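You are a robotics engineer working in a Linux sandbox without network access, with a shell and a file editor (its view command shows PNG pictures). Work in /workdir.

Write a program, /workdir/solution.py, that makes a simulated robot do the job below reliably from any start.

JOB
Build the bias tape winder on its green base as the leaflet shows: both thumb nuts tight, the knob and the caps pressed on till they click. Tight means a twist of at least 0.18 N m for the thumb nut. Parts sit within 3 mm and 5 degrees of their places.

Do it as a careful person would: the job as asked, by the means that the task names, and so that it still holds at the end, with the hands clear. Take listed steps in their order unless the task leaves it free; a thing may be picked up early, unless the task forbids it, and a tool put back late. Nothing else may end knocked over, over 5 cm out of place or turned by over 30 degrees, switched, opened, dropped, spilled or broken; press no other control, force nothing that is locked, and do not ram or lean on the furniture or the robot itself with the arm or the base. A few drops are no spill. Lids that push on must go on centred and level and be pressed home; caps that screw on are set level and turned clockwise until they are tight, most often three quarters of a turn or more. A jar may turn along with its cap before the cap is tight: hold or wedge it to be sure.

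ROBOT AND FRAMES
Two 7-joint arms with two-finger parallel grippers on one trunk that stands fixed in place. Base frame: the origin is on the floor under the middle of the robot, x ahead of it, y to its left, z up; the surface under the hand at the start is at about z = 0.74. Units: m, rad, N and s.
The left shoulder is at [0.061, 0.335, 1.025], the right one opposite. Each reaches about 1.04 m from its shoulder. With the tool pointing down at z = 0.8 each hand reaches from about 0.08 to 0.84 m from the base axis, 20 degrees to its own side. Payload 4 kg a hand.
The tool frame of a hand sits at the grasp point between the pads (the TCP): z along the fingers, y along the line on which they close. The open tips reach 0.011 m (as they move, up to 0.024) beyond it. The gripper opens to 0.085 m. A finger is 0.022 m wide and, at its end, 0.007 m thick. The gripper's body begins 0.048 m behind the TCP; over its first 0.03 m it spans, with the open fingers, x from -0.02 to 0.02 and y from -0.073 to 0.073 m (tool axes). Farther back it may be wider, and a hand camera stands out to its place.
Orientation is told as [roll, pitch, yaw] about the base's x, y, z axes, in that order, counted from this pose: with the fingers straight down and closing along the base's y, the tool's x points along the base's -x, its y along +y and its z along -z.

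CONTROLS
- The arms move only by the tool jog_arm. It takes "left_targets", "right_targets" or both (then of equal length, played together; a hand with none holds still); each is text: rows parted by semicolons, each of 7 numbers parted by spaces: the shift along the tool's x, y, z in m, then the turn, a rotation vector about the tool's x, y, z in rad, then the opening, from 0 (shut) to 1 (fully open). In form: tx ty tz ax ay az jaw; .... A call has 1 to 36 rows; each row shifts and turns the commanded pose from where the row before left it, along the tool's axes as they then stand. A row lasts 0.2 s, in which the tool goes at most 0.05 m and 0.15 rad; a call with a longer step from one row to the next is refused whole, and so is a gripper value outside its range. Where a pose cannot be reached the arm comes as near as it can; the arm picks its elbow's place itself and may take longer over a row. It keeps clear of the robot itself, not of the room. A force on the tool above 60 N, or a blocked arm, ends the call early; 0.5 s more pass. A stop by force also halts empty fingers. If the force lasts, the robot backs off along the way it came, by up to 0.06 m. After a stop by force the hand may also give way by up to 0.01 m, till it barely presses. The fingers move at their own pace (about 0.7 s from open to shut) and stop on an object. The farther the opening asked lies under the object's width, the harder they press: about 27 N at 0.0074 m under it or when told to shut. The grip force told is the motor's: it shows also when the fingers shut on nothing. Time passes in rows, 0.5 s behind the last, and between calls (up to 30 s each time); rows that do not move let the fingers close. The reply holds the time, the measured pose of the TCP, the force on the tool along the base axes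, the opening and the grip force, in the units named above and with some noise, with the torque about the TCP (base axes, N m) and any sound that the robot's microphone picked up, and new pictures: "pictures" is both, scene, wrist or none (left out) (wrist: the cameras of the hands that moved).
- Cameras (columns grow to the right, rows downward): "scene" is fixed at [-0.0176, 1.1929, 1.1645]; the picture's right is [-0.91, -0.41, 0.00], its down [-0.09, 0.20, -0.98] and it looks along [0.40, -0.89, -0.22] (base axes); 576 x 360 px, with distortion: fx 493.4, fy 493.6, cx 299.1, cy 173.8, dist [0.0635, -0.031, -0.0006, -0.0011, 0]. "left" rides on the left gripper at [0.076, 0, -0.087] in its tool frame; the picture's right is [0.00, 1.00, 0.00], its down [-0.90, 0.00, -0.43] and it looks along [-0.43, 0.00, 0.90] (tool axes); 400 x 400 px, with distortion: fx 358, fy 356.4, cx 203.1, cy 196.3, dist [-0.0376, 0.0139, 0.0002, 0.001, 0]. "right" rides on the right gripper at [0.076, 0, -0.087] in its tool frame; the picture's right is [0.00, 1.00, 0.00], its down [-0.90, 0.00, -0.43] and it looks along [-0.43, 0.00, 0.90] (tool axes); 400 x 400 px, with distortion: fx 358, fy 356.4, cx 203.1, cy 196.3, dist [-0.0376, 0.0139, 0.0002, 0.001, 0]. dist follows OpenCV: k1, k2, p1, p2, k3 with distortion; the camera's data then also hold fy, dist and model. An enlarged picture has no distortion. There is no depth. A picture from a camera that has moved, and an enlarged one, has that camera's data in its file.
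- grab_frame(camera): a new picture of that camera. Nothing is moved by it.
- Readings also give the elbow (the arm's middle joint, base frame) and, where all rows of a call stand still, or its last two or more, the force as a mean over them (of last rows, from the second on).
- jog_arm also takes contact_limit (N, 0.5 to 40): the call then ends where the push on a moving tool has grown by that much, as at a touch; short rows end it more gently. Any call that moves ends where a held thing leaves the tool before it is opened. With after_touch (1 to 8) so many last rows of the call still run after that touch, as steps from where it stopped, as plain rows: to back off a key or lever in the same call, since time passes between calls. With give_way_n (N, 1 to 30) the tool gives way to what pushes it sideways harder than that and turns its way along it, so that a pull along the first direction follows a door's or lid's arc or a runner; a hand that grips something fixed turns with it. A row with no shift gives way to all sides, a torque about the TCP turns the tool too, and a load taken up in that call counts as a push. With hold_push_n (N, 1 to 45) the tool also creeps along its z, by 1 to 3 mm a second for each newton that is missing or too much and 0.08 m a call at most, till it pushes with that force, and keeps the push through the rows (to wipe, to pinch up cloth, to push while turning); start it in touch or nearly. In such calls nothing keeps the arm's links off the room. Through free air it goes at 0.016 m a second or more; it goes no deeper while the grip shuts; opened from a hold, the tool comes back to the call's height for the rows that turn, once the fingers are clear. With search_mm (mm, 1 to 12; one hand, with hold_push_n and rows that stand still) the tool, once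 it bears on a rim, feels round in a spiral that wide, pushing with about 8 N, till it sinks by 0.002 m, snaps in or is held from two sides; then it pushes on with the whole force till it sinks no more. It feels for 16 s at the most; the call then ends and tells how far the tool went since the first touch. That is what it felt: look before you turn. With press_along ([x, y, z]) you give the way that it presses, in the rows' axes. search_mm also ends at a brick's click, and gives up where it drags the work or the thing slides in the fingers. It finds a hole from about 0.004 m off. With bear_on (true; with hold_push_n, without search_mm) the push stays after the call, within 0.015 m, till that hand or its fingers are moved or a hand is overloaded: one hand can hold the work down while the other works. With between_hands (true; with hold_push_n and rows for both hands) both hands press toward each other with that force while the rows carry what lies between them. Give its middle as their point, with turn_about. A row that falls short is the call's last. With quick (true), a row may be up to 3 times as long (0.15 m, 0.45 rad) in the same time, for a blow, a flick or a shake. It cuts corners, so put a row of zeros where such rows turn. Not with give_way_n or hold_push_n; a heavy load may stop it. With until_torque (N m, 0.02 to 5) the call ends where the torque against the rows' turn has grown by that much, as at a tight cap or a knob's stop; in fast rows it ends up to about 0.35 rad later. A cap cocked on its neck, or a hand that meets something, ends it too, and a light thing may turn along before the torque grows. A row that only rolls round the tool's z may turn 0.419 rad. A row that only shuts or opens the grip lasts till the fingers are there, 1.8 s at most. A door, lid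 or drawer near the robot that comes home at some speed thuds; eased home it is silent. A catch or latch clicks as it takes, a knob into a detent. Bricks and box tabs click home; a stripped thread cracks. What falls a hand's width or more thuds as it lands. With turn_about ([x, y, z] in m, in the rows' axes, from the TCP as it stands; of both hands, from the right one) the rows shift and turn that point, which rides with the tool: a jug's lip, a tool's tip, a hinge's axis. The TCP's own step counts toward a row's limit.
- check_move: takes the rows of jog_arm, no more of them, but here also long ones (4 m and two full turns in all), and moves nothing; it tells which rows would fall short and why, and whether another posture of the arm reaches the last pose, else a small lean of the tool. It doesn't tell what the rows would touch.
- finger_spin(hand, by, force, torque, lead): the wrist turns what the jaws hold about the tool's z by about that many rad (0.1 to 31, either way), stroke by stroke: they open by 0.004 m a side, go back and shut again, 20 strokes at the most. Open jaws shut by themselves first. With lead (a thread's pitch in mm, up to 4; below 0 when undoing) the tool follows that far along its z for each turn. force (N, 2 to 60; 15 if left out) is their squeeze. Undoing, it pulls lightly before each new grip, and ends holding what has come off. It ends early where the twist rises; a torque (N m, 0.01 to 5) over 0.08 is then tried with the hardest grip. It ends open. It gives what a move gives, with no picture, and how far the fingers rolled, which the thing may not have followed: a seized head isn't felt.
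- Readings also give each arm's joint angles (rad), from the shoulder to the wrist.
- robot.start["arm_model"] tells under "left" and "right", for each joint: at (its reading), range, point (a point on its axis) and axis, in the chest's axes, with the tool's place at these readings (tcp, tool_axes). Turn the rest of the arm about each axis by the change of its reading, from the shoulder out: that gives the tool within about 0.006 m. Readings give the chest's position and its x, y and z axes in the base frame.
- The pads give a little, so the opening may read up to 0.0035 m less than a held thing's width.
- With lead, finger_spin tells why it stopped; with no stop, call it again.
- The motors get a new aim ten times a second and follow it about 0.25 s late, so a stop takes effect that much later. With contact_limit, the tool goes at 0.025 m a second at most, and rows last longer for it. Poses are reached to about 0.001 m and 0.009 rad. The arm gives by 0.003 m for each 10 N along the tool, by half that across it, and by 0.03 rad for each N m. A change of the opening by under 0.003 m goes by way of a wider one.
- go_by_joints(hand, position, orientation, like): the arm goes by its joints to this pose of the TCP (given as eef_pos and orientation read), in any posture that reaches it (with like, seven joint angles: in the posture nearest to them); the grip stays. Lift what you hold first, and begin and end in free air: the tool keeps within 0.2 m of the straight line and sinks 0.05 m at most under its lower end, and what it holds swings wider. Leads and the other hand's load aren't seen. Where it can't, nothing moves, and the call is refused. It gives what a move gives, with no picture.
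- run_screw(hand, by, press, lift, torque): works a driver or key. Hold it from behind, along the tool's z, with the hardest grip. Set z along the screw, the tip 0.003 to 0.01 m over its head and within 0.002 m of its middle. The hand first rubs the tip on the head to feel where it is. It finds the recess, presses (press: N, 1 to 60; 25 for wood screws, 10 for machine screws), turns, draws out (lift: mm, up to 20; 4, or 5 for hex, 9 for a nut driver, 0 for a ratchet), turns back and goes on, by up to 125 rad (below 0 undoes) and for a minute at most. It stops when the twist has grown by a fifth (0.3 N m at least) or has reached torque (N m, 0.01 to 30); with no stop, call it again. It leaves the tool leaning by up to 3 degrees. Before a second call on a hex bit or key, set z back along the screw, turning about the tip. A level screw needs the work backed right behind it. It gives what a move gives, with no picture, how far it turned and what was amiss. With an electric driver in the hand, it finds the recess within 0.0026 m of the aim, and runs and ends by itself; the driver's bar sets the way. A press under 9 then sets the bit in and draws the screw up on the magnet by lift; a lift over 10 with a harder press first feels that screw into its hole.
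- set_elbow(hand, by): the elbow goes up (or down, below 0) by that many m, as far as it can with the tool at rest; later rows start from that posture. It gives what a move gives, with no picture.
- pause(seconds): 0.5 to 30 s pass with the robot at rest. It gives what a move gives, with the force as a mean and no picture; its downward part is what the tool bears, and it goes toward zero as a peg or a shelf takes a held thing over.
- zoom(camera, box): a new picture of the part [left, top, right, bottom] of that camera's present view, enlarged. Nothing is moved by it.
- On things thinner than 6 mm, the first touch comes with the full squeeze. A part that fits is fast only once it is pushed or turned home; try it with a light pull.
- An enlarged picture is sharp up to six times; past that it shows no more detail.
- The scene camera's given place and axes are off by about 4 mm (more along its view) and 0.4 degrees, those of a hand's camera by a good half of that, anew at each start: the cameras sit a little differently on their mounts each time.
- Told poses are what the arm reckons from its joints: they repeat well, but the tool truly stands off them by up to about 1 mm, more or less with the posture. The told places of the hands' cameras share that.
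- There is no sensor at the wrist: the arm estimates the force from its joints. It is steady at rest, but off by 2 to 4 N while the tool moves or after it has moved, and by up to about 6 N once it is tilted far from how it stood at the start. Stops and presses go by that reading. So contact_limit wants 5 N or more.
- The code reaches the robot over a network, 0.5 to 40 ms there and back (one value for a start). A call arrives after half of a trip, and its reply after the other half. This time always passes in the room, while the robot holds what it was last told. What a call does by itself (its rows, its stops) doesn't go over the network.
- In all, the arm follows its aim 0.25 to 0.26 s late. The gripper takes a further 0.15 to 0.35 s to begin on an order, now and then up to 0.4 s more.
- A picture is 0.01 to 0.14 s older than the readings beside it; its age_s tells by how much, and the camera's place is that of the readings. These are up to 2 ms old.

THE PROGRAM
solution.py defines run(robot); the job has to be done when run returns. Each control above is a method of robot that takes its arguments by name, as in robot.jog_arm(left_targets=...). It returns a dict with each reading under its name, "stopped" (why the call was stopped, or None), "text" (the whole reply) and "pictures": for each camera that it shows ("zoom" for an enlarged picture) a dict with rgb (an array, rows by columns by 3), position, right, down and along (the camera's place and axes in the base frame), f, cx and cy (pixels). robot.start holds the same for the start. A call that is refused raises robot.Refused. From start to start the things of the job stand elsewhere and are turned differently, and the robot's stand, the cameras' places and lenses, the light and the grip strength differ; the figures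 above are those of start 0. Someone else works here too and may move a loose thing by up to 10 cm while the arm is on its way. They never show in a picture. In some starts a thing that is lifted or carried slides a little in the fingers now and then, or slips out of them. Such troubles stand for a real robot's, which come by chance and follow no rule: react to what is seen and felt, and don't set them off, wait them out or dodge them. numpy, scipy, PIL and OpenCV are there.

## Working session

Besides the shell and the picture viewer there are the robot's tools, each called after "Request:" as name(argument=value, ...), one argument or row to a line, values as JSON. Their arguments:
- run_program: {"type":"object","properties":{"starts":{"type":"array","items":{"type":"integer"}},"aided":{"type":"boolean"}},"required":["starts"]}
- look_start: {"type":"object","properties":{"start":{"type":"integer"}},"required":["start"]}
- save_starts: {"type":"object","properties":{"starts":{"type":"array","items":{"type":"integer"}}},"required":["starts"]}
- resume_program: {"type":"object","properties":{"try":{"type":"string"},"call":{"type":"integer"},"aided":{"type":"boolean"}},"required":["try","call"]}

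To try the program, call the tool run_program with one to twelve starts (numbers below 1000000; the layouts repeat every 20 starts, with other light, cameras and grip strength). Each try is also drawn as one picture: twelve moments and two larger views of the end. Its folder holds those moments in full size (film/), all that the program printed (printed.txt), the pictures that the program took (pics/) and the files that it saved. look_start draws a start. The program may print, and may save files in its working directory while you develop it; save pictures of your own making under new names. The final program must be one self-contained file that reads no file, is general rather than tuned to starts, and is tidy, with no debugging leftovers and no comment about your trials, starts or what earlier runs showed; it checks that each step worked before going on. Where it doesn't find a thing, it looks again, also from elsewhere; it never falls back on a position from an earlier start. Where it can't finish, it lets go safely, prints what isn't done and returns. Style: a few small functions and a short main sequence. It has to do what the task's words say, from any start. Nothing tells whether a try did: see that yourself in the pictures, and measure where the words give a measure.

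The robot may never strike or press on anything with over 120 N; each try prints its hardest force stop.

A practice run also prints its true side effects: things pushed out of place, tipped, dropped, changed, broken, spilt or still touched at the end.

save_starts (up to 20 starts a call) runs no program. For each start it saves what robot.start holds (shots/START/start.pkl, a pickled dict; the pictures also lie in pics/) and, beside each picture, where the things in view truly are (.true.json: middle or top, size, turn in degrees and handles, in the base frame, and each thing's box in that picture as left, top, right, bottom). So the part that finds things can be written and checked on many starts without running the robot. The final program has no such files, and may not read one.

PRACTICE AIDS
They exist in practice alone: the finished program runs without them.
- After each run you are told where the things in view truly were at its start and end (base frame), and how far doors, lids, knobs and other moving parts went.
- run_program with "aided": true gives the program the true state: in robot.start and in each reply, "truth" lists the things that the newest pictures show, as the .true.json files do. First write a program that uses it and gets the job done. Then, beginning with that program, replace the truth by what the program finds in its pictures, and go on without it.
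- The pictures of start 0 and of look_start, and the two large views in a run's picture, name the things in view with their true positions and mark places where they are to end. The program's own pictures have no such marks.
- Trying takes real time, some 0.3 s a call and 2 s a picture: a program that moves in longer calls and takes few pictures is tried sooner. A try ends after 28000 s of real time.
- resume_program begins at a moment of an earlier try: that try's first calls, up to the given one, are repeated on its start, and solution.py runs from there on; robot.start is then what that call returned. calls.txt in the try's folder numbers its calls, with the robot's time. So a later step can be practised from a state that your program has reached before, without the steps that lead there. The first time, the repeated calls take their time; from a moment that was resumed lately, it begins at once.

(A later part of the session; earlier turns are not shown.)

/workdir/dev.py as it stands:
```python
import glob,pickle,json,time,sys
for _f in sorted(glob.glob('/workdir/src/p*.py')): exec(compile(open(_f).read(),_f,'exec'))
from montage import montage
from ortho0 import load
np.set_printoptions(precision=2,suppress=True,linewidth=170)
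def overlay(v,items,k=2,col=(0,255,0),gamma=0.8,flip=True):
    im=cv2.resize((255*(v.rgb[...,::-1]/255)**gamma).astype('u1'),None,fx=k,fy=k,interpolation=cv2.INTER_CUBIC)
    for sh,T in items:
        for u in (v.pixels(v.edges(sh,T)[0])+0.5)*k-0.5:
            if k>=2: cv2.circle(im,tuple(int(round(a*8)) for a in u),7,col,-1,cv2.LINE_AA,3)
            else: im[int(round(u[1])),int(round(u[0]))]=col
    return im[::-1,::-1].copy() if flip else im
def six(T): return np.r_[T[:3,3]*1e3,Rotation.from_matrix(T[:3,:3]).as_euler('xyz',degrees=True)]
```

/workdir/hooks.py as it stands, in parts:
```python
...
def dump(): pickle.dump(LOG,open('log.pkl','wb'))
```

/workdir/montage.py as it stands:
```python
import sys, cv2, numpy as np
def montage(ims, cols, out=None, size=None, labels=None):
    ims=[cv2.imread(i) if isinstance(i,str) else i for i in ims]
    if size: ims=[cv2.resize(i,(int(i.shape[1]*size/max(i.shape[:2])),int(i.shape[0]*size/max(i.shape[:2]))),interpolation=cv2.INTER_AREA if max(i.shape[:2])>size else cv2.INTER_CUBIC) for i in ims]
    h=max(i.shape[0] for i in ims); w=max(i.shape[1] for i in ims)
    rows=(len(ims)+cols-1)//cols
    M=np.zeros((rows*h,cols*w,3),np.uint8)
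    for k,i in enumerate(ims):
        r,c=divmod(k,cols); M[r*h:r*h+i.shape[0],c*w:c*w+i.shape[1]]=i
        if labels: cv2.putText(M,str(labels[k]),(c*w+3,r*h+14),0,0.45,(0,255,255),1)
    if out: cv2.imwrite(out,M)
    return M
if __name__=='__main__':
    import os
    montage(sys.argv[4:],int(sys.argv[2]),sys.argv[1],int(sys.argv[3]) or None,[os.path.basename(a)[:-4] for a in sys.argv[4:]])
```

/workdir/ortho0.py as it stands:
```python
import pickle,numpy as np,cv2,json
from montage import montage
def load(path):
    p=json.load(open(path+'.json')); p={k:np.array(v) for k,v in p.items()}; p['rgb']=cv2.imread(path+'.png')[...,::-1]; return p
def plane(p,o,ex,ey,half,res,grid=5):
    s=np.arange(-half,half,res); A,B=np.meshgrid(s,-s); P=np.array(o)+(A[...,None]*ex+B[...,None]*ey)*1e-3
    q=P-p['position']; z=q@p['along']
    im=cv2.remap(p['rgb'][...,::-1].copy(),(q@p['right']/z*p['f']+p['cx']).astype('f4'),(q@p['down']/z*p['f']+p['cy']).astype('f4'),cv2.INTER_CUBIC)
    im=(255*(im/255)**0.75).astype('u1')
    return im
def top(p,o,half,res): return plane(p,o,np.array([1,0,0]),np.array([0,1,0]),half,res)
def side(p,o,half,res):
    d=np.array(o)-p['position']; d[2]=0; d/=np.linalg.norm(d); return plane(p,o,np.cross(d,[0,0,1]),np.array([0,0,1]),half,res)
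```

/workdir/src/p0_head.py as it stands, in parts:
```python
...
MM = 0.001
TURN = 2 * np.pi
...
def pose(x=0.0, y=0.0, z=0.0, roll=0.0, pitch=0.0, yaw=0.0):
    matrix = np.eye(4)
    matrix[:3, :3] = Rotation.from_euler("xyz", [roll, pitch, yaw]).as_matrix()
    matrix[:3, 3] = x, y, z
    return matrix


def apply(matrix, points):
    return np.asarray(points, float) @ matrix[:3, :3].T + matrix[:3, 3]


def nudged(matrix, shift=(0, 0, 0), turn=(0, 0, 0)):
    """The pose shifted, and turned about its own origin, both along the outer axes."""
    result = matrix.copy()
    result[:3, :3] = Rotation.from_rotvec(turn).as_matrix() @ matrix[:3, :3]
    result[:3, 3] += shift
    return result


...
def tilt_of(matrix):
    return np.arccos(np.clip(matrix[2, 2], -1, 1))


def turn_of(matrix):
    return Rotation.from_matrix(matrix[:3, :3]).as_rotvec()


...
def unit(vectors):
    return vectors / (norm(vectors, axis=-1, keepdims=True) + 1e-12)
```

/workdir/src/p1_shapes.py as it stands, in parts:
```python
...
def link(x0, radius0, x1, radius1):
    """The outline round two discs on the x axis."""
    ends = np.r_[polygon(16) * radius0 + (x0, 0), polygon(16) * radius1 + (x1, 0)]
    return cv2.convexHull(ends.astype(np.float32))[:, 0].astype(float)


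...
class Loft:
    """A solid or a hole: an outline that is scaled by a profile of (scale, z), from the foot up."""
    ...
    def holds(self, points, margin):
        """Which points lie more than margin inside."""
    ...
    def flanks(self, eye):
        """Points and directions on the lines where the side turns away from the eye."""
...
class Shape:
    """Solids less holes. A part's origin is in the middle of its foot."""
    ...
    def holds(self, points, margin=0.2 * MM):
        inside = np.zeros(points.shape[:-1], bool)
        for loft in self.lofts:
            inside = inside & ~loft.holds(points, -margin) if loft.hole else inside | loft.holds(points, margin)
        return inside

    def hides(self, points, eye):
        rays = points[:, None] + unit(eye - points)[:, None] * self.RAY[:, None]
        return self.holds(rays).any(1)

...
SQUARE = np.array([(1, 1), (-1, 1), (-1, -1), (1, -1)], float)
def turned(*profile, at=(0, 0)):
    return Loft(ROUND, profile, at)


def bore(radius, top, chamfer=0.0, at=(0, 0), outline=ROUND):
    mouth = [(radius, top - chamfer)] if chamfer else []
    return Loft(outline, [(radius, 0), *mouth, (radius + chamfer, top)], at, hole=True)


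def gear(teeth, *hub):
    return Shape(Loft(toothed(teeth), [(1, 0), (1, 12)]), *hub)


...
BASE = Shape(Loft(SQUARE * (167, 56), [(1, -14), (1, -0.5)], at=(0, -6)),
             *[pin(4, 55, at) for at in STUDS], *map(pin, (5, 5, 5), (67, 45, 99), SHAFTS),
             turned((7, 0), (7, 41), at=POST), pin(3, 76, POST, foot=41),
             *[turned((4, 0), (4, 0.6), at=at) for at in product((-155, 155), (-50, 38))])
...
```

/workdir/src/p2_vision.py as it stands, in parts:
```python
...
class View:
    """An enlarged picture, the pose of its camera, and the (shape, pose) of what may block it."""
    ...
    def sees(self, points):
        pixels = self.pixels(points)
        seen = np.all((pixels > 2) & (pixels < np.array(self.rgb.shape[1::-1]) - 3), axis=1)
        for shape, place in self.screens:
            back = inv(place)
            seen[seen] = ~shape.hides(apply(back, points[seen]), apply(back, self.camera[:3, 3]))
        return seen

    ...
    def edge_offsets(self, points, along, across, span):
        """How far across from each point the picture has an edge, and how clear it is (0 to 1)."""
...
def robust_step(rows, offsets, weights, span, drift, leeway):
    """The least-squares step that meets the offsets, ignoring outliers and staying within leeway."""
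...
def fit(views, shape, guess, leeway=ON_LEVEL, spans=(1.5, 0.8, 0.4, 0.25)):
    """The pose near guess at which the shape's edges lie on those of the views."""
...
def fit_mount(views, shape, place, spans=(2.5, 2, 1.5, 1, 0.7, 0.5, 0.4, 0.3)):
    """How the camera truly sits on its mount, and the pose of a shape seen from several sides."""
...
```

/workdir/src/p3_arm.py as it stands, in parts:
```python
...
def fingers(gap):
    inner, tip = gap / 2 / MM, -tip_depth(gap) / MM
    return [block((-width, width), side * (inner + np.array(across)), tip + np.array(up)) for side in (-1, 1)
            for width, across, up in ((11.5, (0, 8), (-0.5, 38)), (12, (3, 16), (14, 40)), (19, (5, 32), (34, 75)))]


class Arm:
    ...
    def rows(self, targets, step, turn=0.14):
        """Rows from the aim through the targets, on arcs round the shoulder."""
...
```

```bash
cd /workdir; cut -c1-330 runs/008_start5/printed.txt
```

```text
cal 7.1 err [0. 0. 0.] z 929.8 F [ 0.1  0.7 -1. ] gap 0.0853 0.1 
cal 10.4 err [-0.05  0.25 -0.1 ] z 929.8 F [ 1.2 -0.1 -2.7] gap 0.0853 0.0 
cal 14.0 err [ 0.07  0.07 -0.47] z 929.3 F [ 0.8  1.9 -0.9] gap 0.0853 0.0 
cal 15.6 err [ 0.15  0.15 -0.23] z 899.7 F [ 0.   1.3 -2.2] gap 0.0853 0.0 
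cal 17.9 err [ 0.    0.24 -0.32] z 899.6 F [-0.8  0.6 -4.4] gap 0.0853 0.1 
{'stopped': None, 'text': 'left hand would fall short: row 8, 9, 10, 11, 12, 13, 14 (row 8: joint 4 at its end (1 is at the shoulder); short by 0.008 m and 0.0 rad; no clear posture reaches the last pose from here)', 'left hand would fall short': 'row 8, 9, 10, 11, 12, 13, 14 (row 8: joint 4 at its end (1 is at the shoulder); sh
every row is in reach
above 21.3 err [ 0.4   0.16 -0.16] z 768.8 F [ 1.5 -0.1 -1.4] gap 0.0 34.3 
touch 23.8 err [0. 0. 0.] z 764.1 F [ 0.7  1.2 -1.5] gap 0.0 34.7 ["stopped in row 10 (left hand): the force on the tool changed by as much as was asked; the commanded pose now lies on the row's line, as far along as the tool got"]
above 26.6 err [0. 0. 0.] z 768.5 F [ 1.5  1.9 -1.7] gap 0.02 0.1 
touch 29.1 err [0. 0. 0.] z 764.3 F [-0.8  1.4 -1.3] gap 0.02 0.1 ["stopped in row 9 (left hand): the force on the tool changed by as much as was asked; the commanded pose now lies on the row's line, as far along as the tool got"]
above 31.7 err [0. 0. 0.] z 766.2 F [ 0.2  0.1 -2.1] gap 0.04 0.0 
touch 34.1 err [0. 0. 0.] z 762.7 F [1.1 0.8 0.5] gap 0.04 0.0 ["stopped in row 9 (left hand): the force on the tool changed by as much as was asked; the commanded pose now lies on the row's line, as far along as the tool got"]
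above 36.7 err [0. 0. 0.] z 763.1 F [ 0.5  1.1 -0.5] gap 0.06 0.1 
touch 39.1 err [0. 0. 0.] z 758.9 F [ 0.4  1.  -1.4] gap 0.06 0.0 ["stopped in row 9 (left hand): the force on the tool changed by as much as was asked; the commanded pose now lies on the row's line, as far along as the tool got"]
above 41.9 err [0. 0. 0.] z 756.2 F [ 1.   1.9 -1.5] gap 0.0848 0.1 
touch 44.6 err [0. 0. 0.] z 751.2 F [ 0.4 -0.1 -0.3] gap 0.0853 0.5 ["stopped in row 10 (left hand): the force on the tool changed by as much as was asked; the commanded pose now lies on the row's line, as far along as the tool got"]
thrust collar 51.9 err [0.5 0.3 0. ] z 765.0 F [-0.1 -0.2 -2.5] gap 0.06 0.1 
held 58.2 err [ 0.07 -0.33  0.67] z 1001.0 F [ 0.9  2.  -1.9] gap 0.0192 43.1 
None
large gear 76.0 err [ 0.28 -0.09  0.32] z 785.9 F [-0.3  2.5 -2.4] gap 0.0608 0.1 
held 82.5 err [-0.4  -0.8   0.56] z 1000.7 F [ 0.   0.2 -2.7] gap 0.0232 43.1 
idler gear 94.4 err [ 0.31 -0.5   0.16] z 777.2 F [-0.2  1.4 -0.8] gap 0.0604 0.0 
held 100.7 err [-0.56 -0.24  0.56] z 1000.7 F [ 0.2  0.1 -2.3] gap 0.0236 42.8 
small gear 112.5 err [ 0.46 -0.6   0.4 ] z 786.0 F [ 0.7 -0.3 -1.8] gap 0.0604 0.1 
held 118.8 err [-0.08 -0.64  0.56] z 1000.7 F [-0.1 -0.4 -1.7] gap 0.0236 43.0 
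bridge pillar 131.6 err [ 0.22 -0.15  0.  ] z 778.5 F [ 0.5  0.1 -1.8] gap 0.0604 0.0 
held 137.9 err [ 0.56 -0.32  0.24] z 1000.3 F [ 0.3  0.2 -2.6] gap 0.018 42.9 
bridge plate 151.8 err [0.1  0.12 0.4 ] z 765.5 F [-0.9  0.  -1.8] gap 0.0608 0.0 
held 156.5 err [ 0.24 -0.24  0.4 ] z 1000.5 F [ 1.1  1.8 -4.1] gap 0.038 42.5 
gbj 173.2 err [ 0.04 -0.27 -0.5 ] z 1054.5 F [-1.   0.5 -0.3] gap 0.0853 0.0 
[1.302, -0.447, 1.463, 1.784, 0.45, 1.429, 0.976]
cal 177.6 err [0. 0. 0.] z 930.0 F [-0.3 -0.3 -0.9] gap 0.0853 0.2 
cal 180.9 err [ 0.05  0.1  -0.05] z 929.9 F [-0.2  0.4 -1.2] gap 0.0853 0.2 
cal 184.5 err [0.   0.2  0.07] z 930.1 F [-0.6 -0.1  0.2] gap 0.0853 0.1 
cal 186.1 err [0.08 0.15 0.23] z 900.3 F [-2.3  1.4 -0.9] gap 0.0853 0.1 
cal 188.0 err [0. 0. 0.] z 900.1 F [-0.3 -0.5 -0.9] gap 0.0853 0.1 ['right hand out of reach, approached as far as the arm can: row 5 (row 5: joint 1 at its end (1 is at the shoulder); short by 0.015 m and 0.0 rad)']
crank arm 194.6 err [0.11 0.12 0.05] z 765.1 F [-0.9  1.4  1.1] gap 0.0604 0.0 
held 200.0 err [ 0.4 -0.8 -0.2] z 999.7 F [-1.   0.  -1.5] gap 0.034 42.5 
None
lower reel flange 220.6 err [-0.03 -0.33 -0.56] z 767.8 F [-0.5  0.1  0.9] gap 0.0604 0.0 
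held 227.2 err [ 0.48 -0.96  0.24] z 1000.3 F [-1.2  2.1  0.9] gap 0.0324 42.0 
reel core 240.4 err [0. 0. 0.] z 771.4 F [ 0.1  0.4 -0.2] gap 0.06 0.0 
held 247.0 err [ 0.2  -0.15  0.65] z 1001.3 F [-0.4  0.  -1.6] gap 0.0344 35.3 
upper reel flange 258.9 err [0.64 0.05 0.  ] z 768.5 F [-1.7  0.4  1.2] gap 0.06 0.0 
held 265.2 err [-0.08 -0.16  0.32] z 1000.4 F [-0.8 -0.4  0.2] gap 0.022 42.3 
guide roller 278.8 err [0. 0. 0.] z 765.4 F [-0.4  2.3 -1.1] gap 0.06 0.1 
held 285.1 err [ 0.1   0.55 -0.2 ] z 999.6 F [-0.3 -0.5 -0.3] gap 0.0176 43.0 
thumb nut 295.3 err [0. 0. 0.] z 849.0 F [-1.3  0.8  1.4] gap 0.0604 0.0 ['right hand out of reach, approached as far as the arm can: row 1 (row 1: joint 1 at its end (1 is at the shoulder); short by 0.006 m and 0.0 rad)']
held 301.2 err [0. 0. 0.] z 999.8 F [-0.6 -0.1  0.7] gap 0.0 33.1 
knob 314.3 err [ 0.02  0.09 -0.25] z 775.0 F [-0.5  2.  -0.1] gap 0.0604 0.0 
held 320.6 err [0.6  0.   0.33] z 1000.5 F [-0.2  1.4  0.4] gap 0.0228 42.4 
cap 332.9 err [ 0.11 -0.39 -0.08] z 767.4 F [-0.3 -0.4 -0.1] gap 0.0604 0.0 
held 339.2 err [ 0.96 -0.24  0.32] z 1000.4 F [-0.1  1.   0.5] gap 0.022 43.1 
gbj 356.5 err [-0.16  0.67  0.5 ] z 1055.5 F [-1.3  0.5 -2.3] gap 0.0608 0.0 
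[-0.147, 0.066, 0.511, 1.768, -0.037, 1.319, 1.56]
```

```bash
cd /workdir; cat >> dev.py <<'E'
def mkview(l,mount=None,fing=True):
    t=l['told']; pic=dict(right=t[:3,0],down=t[:3,1],along=t[:3,2],position=t[:3,3],f=l['f'],cx=l['c'][0],cy=l['c'][1],rgb=l['rgb'])
    return View(pic,l['mount'] if mount is None else mount,[(Shape(*fingers(l['gap'])),l['pose'])] if fing else [])
def getlog(n): return pickle.load(open(glob.glob('/workdir/runs/%03d_*/log.pkl'%n)[0],'rb'))
E
cat > t2.py <<'E'
from dev import *
L=getlog(8); M={}
for a in('left','right'):
    V=[mkview(l) for l in L if l['tag']=='calib' and l['arm']==a]
    for sub in (V[:3],V[0:3:2],V):
        m,B=fit_mount(sub,BASE,pose(.4175,-.0843,.754,yaw=np.radians(-89.6))); print(a,six(m),six(B))
    M[a]=m
pickle.dump(M,open('m8.pkl','wb'))
I=[i for i,l in enumerate(L) if 'P' in l and tilt_of(l['pose'])>1]
montage([L[i]['rgb'][::-1,::-1,::-1] for i in I]+[overlay(mkview(l,M['left'],False),[(Shape(*fingers(l['gap'])),l['pose'])],1) for l in L[6:9:2]],5,'v/a.png',None,I+[6,8])
E
python3 t2.py
```

```text
left [ 1.43 -1.81  0.43  0.21  0.1   0.03] [416.31 -85.77 754.     0.     0.   -90.14]
left [ 1.68 -2.04  0.51  0.15  0.06 -0.01] [416.36 -85.77 754.     0.     0.   -90.09]
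left [ 2.26 -0.62 -0.32  0.38 -0.13  0.22] [416.49 -85.69 754.     0.    -0.   -90.44]
right [-1.04  0.36  0.09  0.09  0.23  0.14] [417.61 -84.92 754.     0.    -0.   -90.17]
right [-1.18  0.18  0.1   0.05  0.25  0.14] [417.61 -84.91 754.    -0.    -0.   -90.13]
right [-0.96  0.36 -0.02  0.09  0.22  0.04] [417.56 -84.92 754.    -0.    -0.   -90.09]
```

View /workdir/v/a.png

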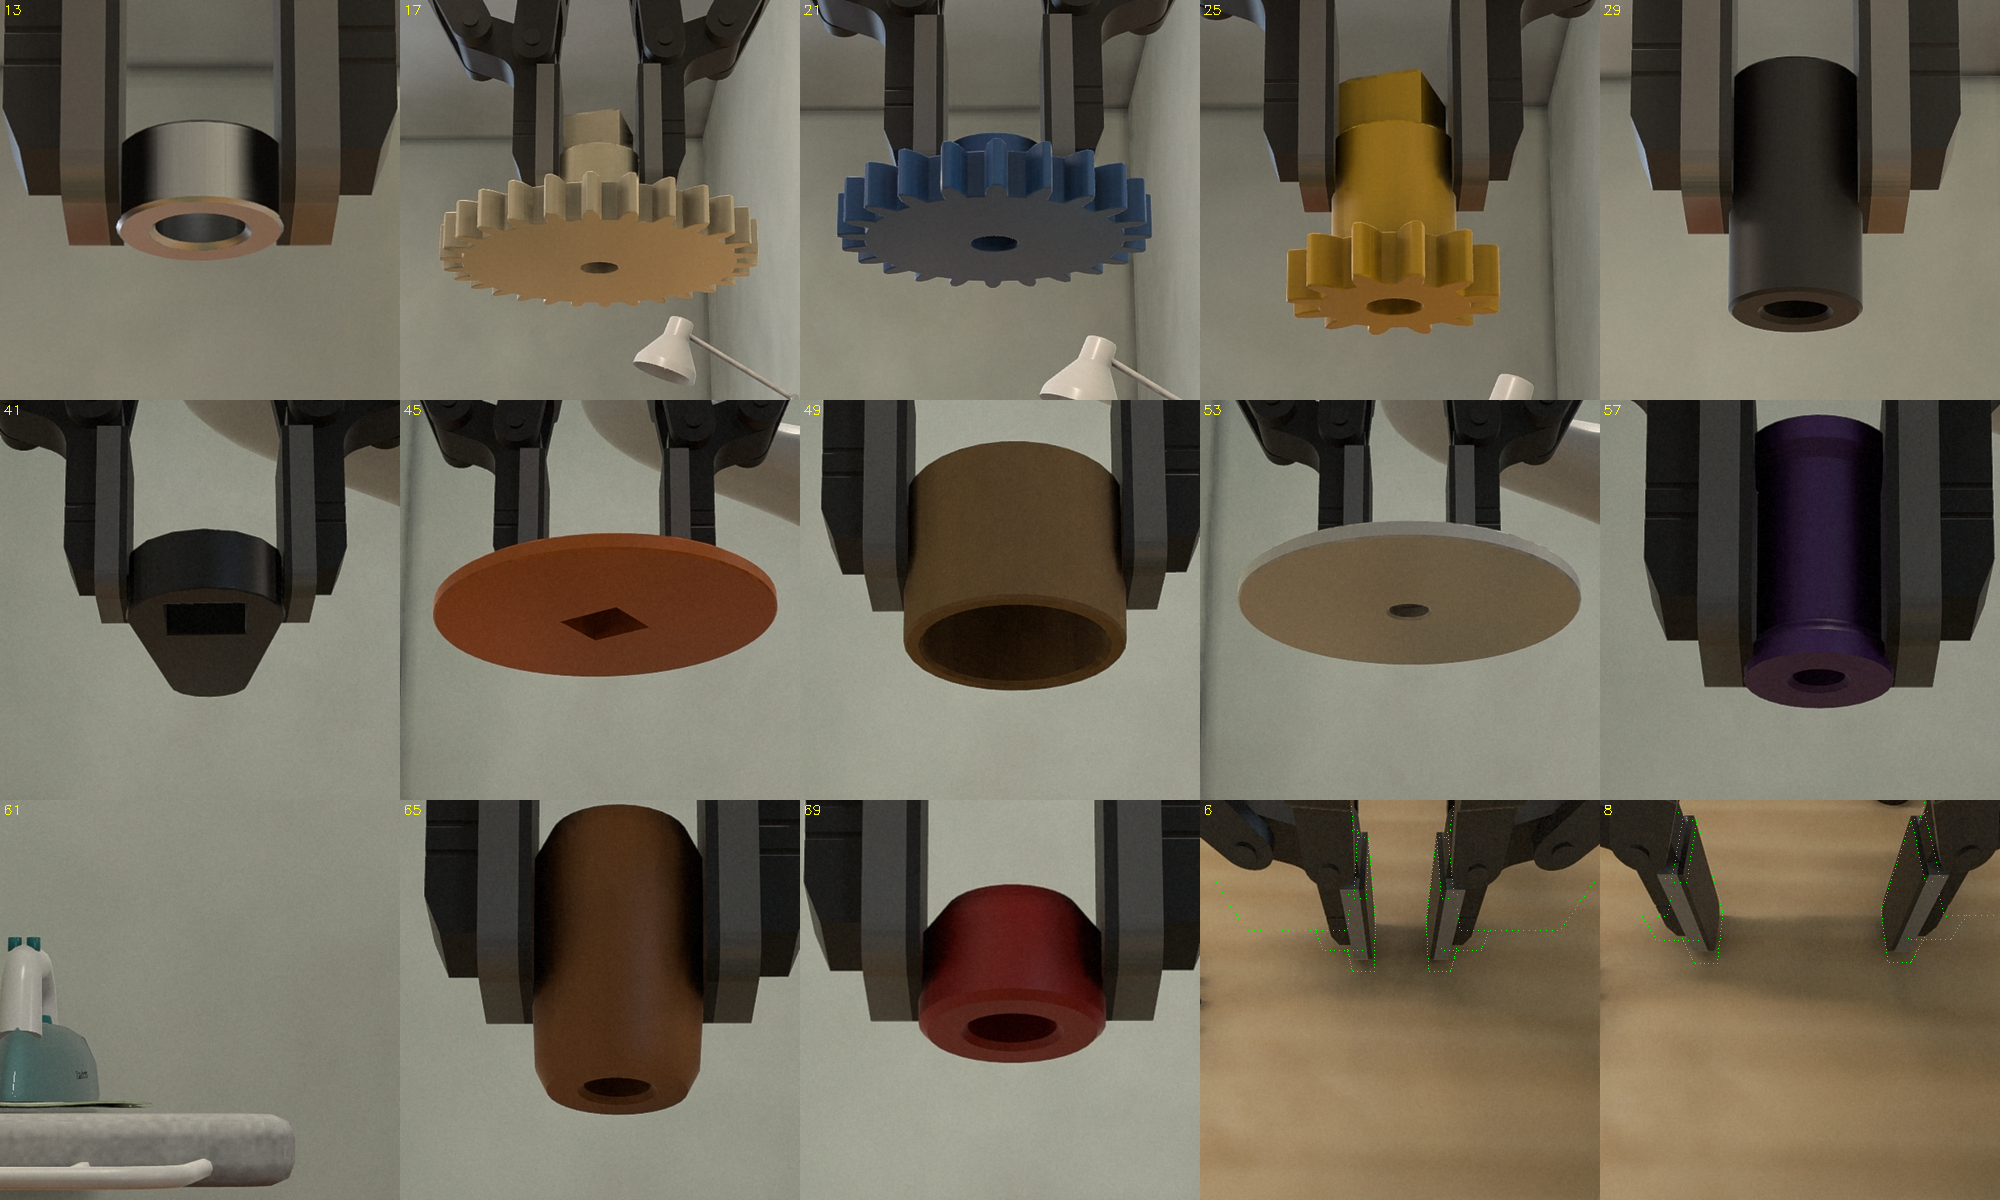

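```bash
cd /workdir; cat >> dev.py <<'E'
def alllines(sh,eye):
    lines = sh.rims + [line for loft in sh.lofts for line in loft.flanks(eye)]
    return list(map(np.concatenate, zip(*lines)))
def shapefit(build,par,groups,spans=(1,0.7,0.5,0.4,0.3,0.25,0.2,0.2),sig=0.7):
    """groups: [views, guess, leeway]"""
    names=list(par); x0=np.array([par[k] for k in names],float)+0.0013; x=x0.copy(); T=[g[1] for g in groups]; n=len(x); G=len(groups)
    for span in np.array(spans)*MM:
        sh=build(**dict(zip(names,x))); shs=[build(**dict(zip(names,x+1e-4*e))) for e in np.eye(n)]; F=[]
        for gi,(views,_,_) in enumerate(groups):
            for v in views:
                eye=apply(inv(T[gi]),v.camera[:3,3]); p,a=alllines(sh,eye); P=apply(T[gi],p); A=a@T[gi][:3,:3].T
                m=~sh.hides(p,eye)&~sh.holds(p)&v.sees(P)
                if not m.any(): continue
                ac=unit(np.cross(A,P-v.camera[:3,3]))[m]; rows=np.zeros((m.sum(),n+6*G))
                for k,s2 in enumerate(shs):
                    p2=alllines(s2,eye)[0]
                    if len(p2)==len(p): rows[:,k]=np.clip((((p2-p)@T[gi][:3,:3].T)[m]*ac).sum(1)/1e-7,-3,3)
                rows[:,n+6*gi:n+6*gi+6]=np.c_[ac,np.cross(P[m]-T[gi][:3,3],ac)]
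                F.append((rows,*v.edge_offsets(P[m],A[m],ac,span)))
        drift=np.concatenate([(x-x0)*MM]+[np.r_[t[:3,3]-g[1][:3,3],turn_of(t@inv(g[1]))] for t,g in zip(T,groups)])
        st=robust_step(*map(np.concatenate,zip(*F)),span,drift,np.concatenate([np.full(n,sig*MM)]+[g[2] for g in groups]))
        x=x+st[:n]/MM; T=[nudged(t,st[n+6*i:n+6*i+3],st[n+6*i+3:n+6*i+6]) for i,t in enumerate(T)]
    print({k:round(float(v),2) for k,v in zip(names,x)})
    return build(**dict(zip(names,x))),T
E
cat > t3.py <<'E'
from dev import *
L=pickle.load(open('runs/007_start5/log.pkl','rb')); M=pickle.load(open('m8.pkl','rb'))
def build(s1,s2,s3,px,py,hs,h1,h2,h3,hp,hq,rq,rp,rs,r,c,ch,cs,cp,sx,sy0,sy1,sr,sh,L,W,y0,zt,zb):
    pin=lambda r,top,at,c,foot=0: turned((r,foot),(r,top-ch*c),(r-c,top),at=at)
    return Shape(Loft(SQUARE*(L,W),[(1,zb),(1,zt)],at=(0,y0)),pin(rs,hs,(-142,0),cs),pin(rs,hs,(142,0),cs),pin(r,h1,(s1,0),c),pin(r,h2,(s2,0),c),pin(r,h3,(s3,0),c),pin(rp,hp,(px,py),cp,hq),turned((rq,0),(rq,hq),at=(px,py)),
      *[turned((sr,0),(sr,sh),at=(x,y)) for x in(-sx,sx) for y in (sy0,sy1)])
par=dict(s1=-68,s2=8,s3=60,px=107,py=-44,hs=55,h1=67,h2=45,h3=99,hp=76,hq=41,rq=7,rp=3,rs=4,r=5,c=0.9,ch=1.3,cs=0.8,cp=0.7,sx=155,sy0=38,sy1=-50,sr=4,sh=1.2,L=167,W=56,y0=-6,zt=-1,zb=-13)
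V=[View(l['pic'],M['right']) for l in L if l['tag']=='base']; B=pose(.41756,-.0849,.754,yaw=np.radians(-90.05))
lee=np.r_[[0.0005]*3,[0.002]*3]
sh,T=shapefit(build,par,[[V[i:i+5],B,lee] for i in range(0,20,5)])
for t in T: print(six(t))
E
python3 t3.py; cat > t4.py <<'E'
from dev import *
L=getlog(8); M=pickle.load(open('m8.pkl','rb'))
V=[mkview(l) for l in L if l['tag']=='calib' and l['arm']=='left']; M['left']=fit_mount(V,BASE,pose(.4163,-.0857,.754,yaw=np.radians(-90.1)))[0]; print(six(M['left'])); pickle.dump(M,open('m8.pkl','wb'))
def tooth(n,a,b,c,d,e,f,g,h):
    flank = np.array([a - b*1j, c - d*1j, e - f*1j, g - h*1j]) + 1.5 * n
    rim = np.outer(np.exp(1j * TURN * np.arange(n) / n), np.r_[flank, flank[::-1].conj()]).ravel()
    return np.c_[rim.real, rim.imag]
def gb(n): return lambda a,b,d,f,g,h,t,r,z,s,s2,z2,bo: Shape(Loft(tooth(n,a,b,-1.6,d,0,f,g,h),[(1,0),(1,t)]),turned((r,t),(r,z)),Loft(SQUARE,[(s,33),(s,z2),(s2,45)]),bore(bo,45))
gp=dict(a=-3.8,b=2,d=1.95,f=1.65,g=2.4,h=0.65,t=12,r=12,z=32.5,s=8.5,s2=7,z2=43.5,bo=5.3)
D={'thrust collar':(lambda r,c,b,c2:Shape(turned((r,c),(r,10-c),(r-c,10)),bore(b,10,c2)),dict(r=10,c=0.4,b=5.5,c2=0.5)),
'large gear':(gb(28),gp),'small gear':(gb(12),gp),
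'idler gear':(lambda r,c,b,c2:gear(22, turned((r, 12), (r, 22-c), (r-c, 22)), bore(b, 22, c2)),dict(r=12,c=0.5,b=5.3,c2=0.5)),
'bridge pillar':(lambda r,c,b,c2:Shape(turned((r,c),(r,33-c),(r-c,33)),bore(b,33,c2)),dict(r=9,c=0.4,b=4.5,c2=0.5)),
'guide roller':(lambda r,w,a,d,b,c2:Shape(turned((r, 0), (r, a), (w, d), (w, 32-d), (r, 32-a), (r, 32)), bore(b, 32, c2)),dict(r=9,w=7.5,a=3,d=4.5,b=3.3,c2=0.5)),
'crank arm':(lambda r0,r1,x,t,s,p:Shape(Loft(link(0, r0, x, r1), [(1, 0), (1, t)]), bore(s, t, outline=SQUARE), pin(p, 33, (x, 0), t)),dict(r0=17,r1=9,x=45,t=13,s=9,p=3.7)),
'lower reel flange':(lambda R,t,r,c,s:Shape(turned((R, 0), (R, t), (r, t), (r, 16-c), (r-c, 16)), bore(s, 16, outline=SQUARE)),dict(R=45,t=3.5,r=16.5,c=1,s=9)),
'reel core':(lambda r,c,b,c2:Shape(turned((r,c),(r,25-c),(r-c,25)),bore(b,25,c2)),dict(r=20.5,c=0.4,b=17.2,c2=0.6)),
'upper reel flange':(lambda R,t,r,b,c2:Shape(turned((R, 0), (R, t), (r, t), (r, 16)), bore(b, 16, c2)),dict(R=45,t=3.5,r=11,b=5.5,c2=0.5)),
'knob':(lambda r0,z0,r,z1,r1,h:Shape(turned((r0,0),(r,z0),(r,z1),(r1,h))),dict(r0=9,z0=5,r=11,z1=30,r1=8,h=35)),
'cap':(lambda r0,z0,r,z1,r1,h:Shape(turned((r0,0),(r,z0),(r,z1),(r1,h))),dict(r0=10,z0=1,r=11,z1=12,r1=7.7,h=16))}
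ims=[]
for n,(b,p) in D.items():
    ls=[l for l in L if l['tag']==n]; V=[mkview(l,M[l['arm']]) for l in ls]; V[3].screens=V[2].screens; s0=b(**p)
    P=fit(V[:2],s0,ls[0]['P'],spans=(3,2,1.5,1,0.5)); free=np.r_[[0.001]*3,[0.02]*3]
    H=fit(V[2:3],s0,ls[2]['pose']@inv(ls[1]['pose'])@P,free*0.3,spans=(2,1.5,1,0.5)); H2=fit(V[3:],s0,H,free*0.3,spans=(2,1.5,1,0.5))
    print(n,end=' '); sh,T=shapefit(b,p,[[V[:2],P,np.array([.01,.01,3e-4,1e-4,1e-4,.2])],[V[2:3],H,free*0.2],[V[3:],H2,free*0.2]])
    print('   ',six(T[0]),'pre',six(inv(ls[1]['pose'])@T[0])[:3],'held',six(inv(ls[2]['pose'])@T[1]))
    ims+=[overlay(v,[(sh,t)],1) for v,t in zip(V[1:],T)]
montage(ims,9,'v/a.png',222)
montage(ims[18:],6,'v/b.png',333)
E
python3 t4.py
```

```text
{'s1': -67.28, 's2': 8.46, 's3': 60.3, 'px': 107.12, 'py': -43.83, 'hs': 54.97, 'h1': 66.96, 'h2': 44.95, 'h3': 98.81, 'hp': 75.9, 'hq': 40.1, 'rq': 6.83, 'rp': 2.97, 'rs': 3.95, 'r': 4.93, 'c': 1.07, 'ch': 1.59, 'cs': 0.99, 'cp': 0.92, 'sx': 154.89, 'sy0': 37.83, 'sy1': -49.81, 'sr': 4.03, 'sh': 1.52, 'L': 166.43, 'W': 55.39, 'y0': -5.96, 'zt': -1.57, 'zb': -13.0}
[417.49 -84.04 755.42   0.29  -0.05 -89.96]
[417.07 -84.23 755.41  -0.11  -0.04 -89.99]
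[416.59 -84.19 755.68   0.16   0.01 -90.  ]
[417.92 -84.78 755.05   0.23  -0.12 -89.96]
[ 1.55 -1.46  0.25  0.27  0.08 -0.03]
thrust collar {'r': 10.17, 'c': 0.54, 'b': 5.36, 'c2': 0.33}
    [258.33  11.15 740.09  -0.     0.   101.54] pre [  2.94   2.25 -24.9 ] held [  3.11   2.17 -24.87   0.14  -0.02 -74.98]
large gear {'a': -3.59, 'b': 2.42, 'd': 2.15, 'f': 1.92, 'g': 2.46, 'h': 0.82, 't': 12.01, 'r': 12.05, 'z': 32.63, 's': 8.29, 's2': 7.5, 'z2': 44.06, 'bo': 5.09}
    [ 366.69  142.17  740.29    0.      0.   -105.45] pre [ -1.89   1.82 -45.6 ] held [ -1.64   0.47 -45.97   0.01  -0.53  75.21]
small gear {'a': -3.34, 'b': 2.37, 'd': 2.03, 'f': 1.97, 'g': 2.59, 'h': 0.86, 't': 9.94, 'r': 12.16, 'z': 32.75, 's': 8.49, 's2': 6.97, 'z2': 43.46, 'bo': 5.37}
    [624.42 219.15 740.2   -0.     0.   161.3 ] pre [  2.32   0.66 -45.79] held [  1.82   0.41 -45.5    0.02   0.49 -18.61]
idler gear {'r': 12.11, 'c': 0.02, 'b': 5.34, 'c2': 0.0}
    [ 508.09  154.19  740.05    0.     -0.   -138.1 ] pre [  3.01   0.38 -37.15] held [  2.94   0.42 -37.11   0.04  -0.2   42.01]
bridge pillar {'r': 9.08, 'c': -0.02, 'b': 4.36, 'c2': 0.02}
    [283.58 103.18 739.98   0.     0.    87.64] pre [  2.05   1.81 -38.53] held [  2.51   1.69 -38.39  -0.23   0.09 -92.59]
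guide roller {'r': 9.47, 'w': 8.03, 'a': 2.89, 'd': 4.74, 'b': 3.25, 'c2': 0.42}
    [ 310.84 -192.15  740.31   -0.     -0.     24.08] pre [  1.11   0.13 -25.08] held [   1.37    0.52  -25.05    0.09   -0.11 -156.12]
crank arm {'r0': 16.86, 'r1': 9.77, 'x': 44.0, 't': 12.81, 's': 8.86, 'p': 3.97}
    [ 255.99 -126.45  740.04   -0.     -0.    -79.69] pre [  0.53  -0.85 -25.05] held [  0.38   0.07 -25.2   -0.44  -0.28  -0.3 ]
lower reel flange {'R': 45.06, 't': 3.23, 'r': 16.43, 'c': 1.47, 's': 8.58}
    [ 476.02 -492.45  739.56    0.      0.    149.56] pre [  0.08  -0.55 -28.24] held [ -0.42  -0.55 -27.93   0.02  -0.12 -33.59]
reel core {'r': 20.44, 'c': 0.49, 'b': 16.96, 'c2': 0.72}
    [ 465.57 -327.16  739.69    0.      0.    158.85] pre [  0.46   0.26 -31.71] held [  0.37   0.09 -31.44  -0.07   0.24 -20.37]
upper reel flange {'R': 44.87, 't': 4.04, 'r': 10.93, 'b': 5.19, 'c2': 0.02}
    [ 338.57 -335.5   739.85   -0.      0.    179.71] pre [  0.63  -0.09 -28.65] held [  1.22   0.84 -28.63   0.36  -0.1    0.47]
knob {'r0': 8.75, 'z0': 5.37, 'r': 11.17, 'z1': 29.95, 'r1': 8.85, 'h': 35.62}
    [ 494.43 -388.88  740.      0.      0.     -2.42] pre [  0.78  -0.34 -35.  ] held [   1.03    0.11  -34.89    0.13    0.   -179.45]
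cap {'r0': 10.09, 'z0': 1.31, 'r': 10.82, 'z1': 11.71, 'r1': 7.9, 'h': 15.45}
    [ 536.71 -189.13  740.06   -0.     -0.     -0.87] pre [  0.45  -1.97 -27.34] held [  0.22  -1.6  -27.43   0.04   0.13 178.67]
```

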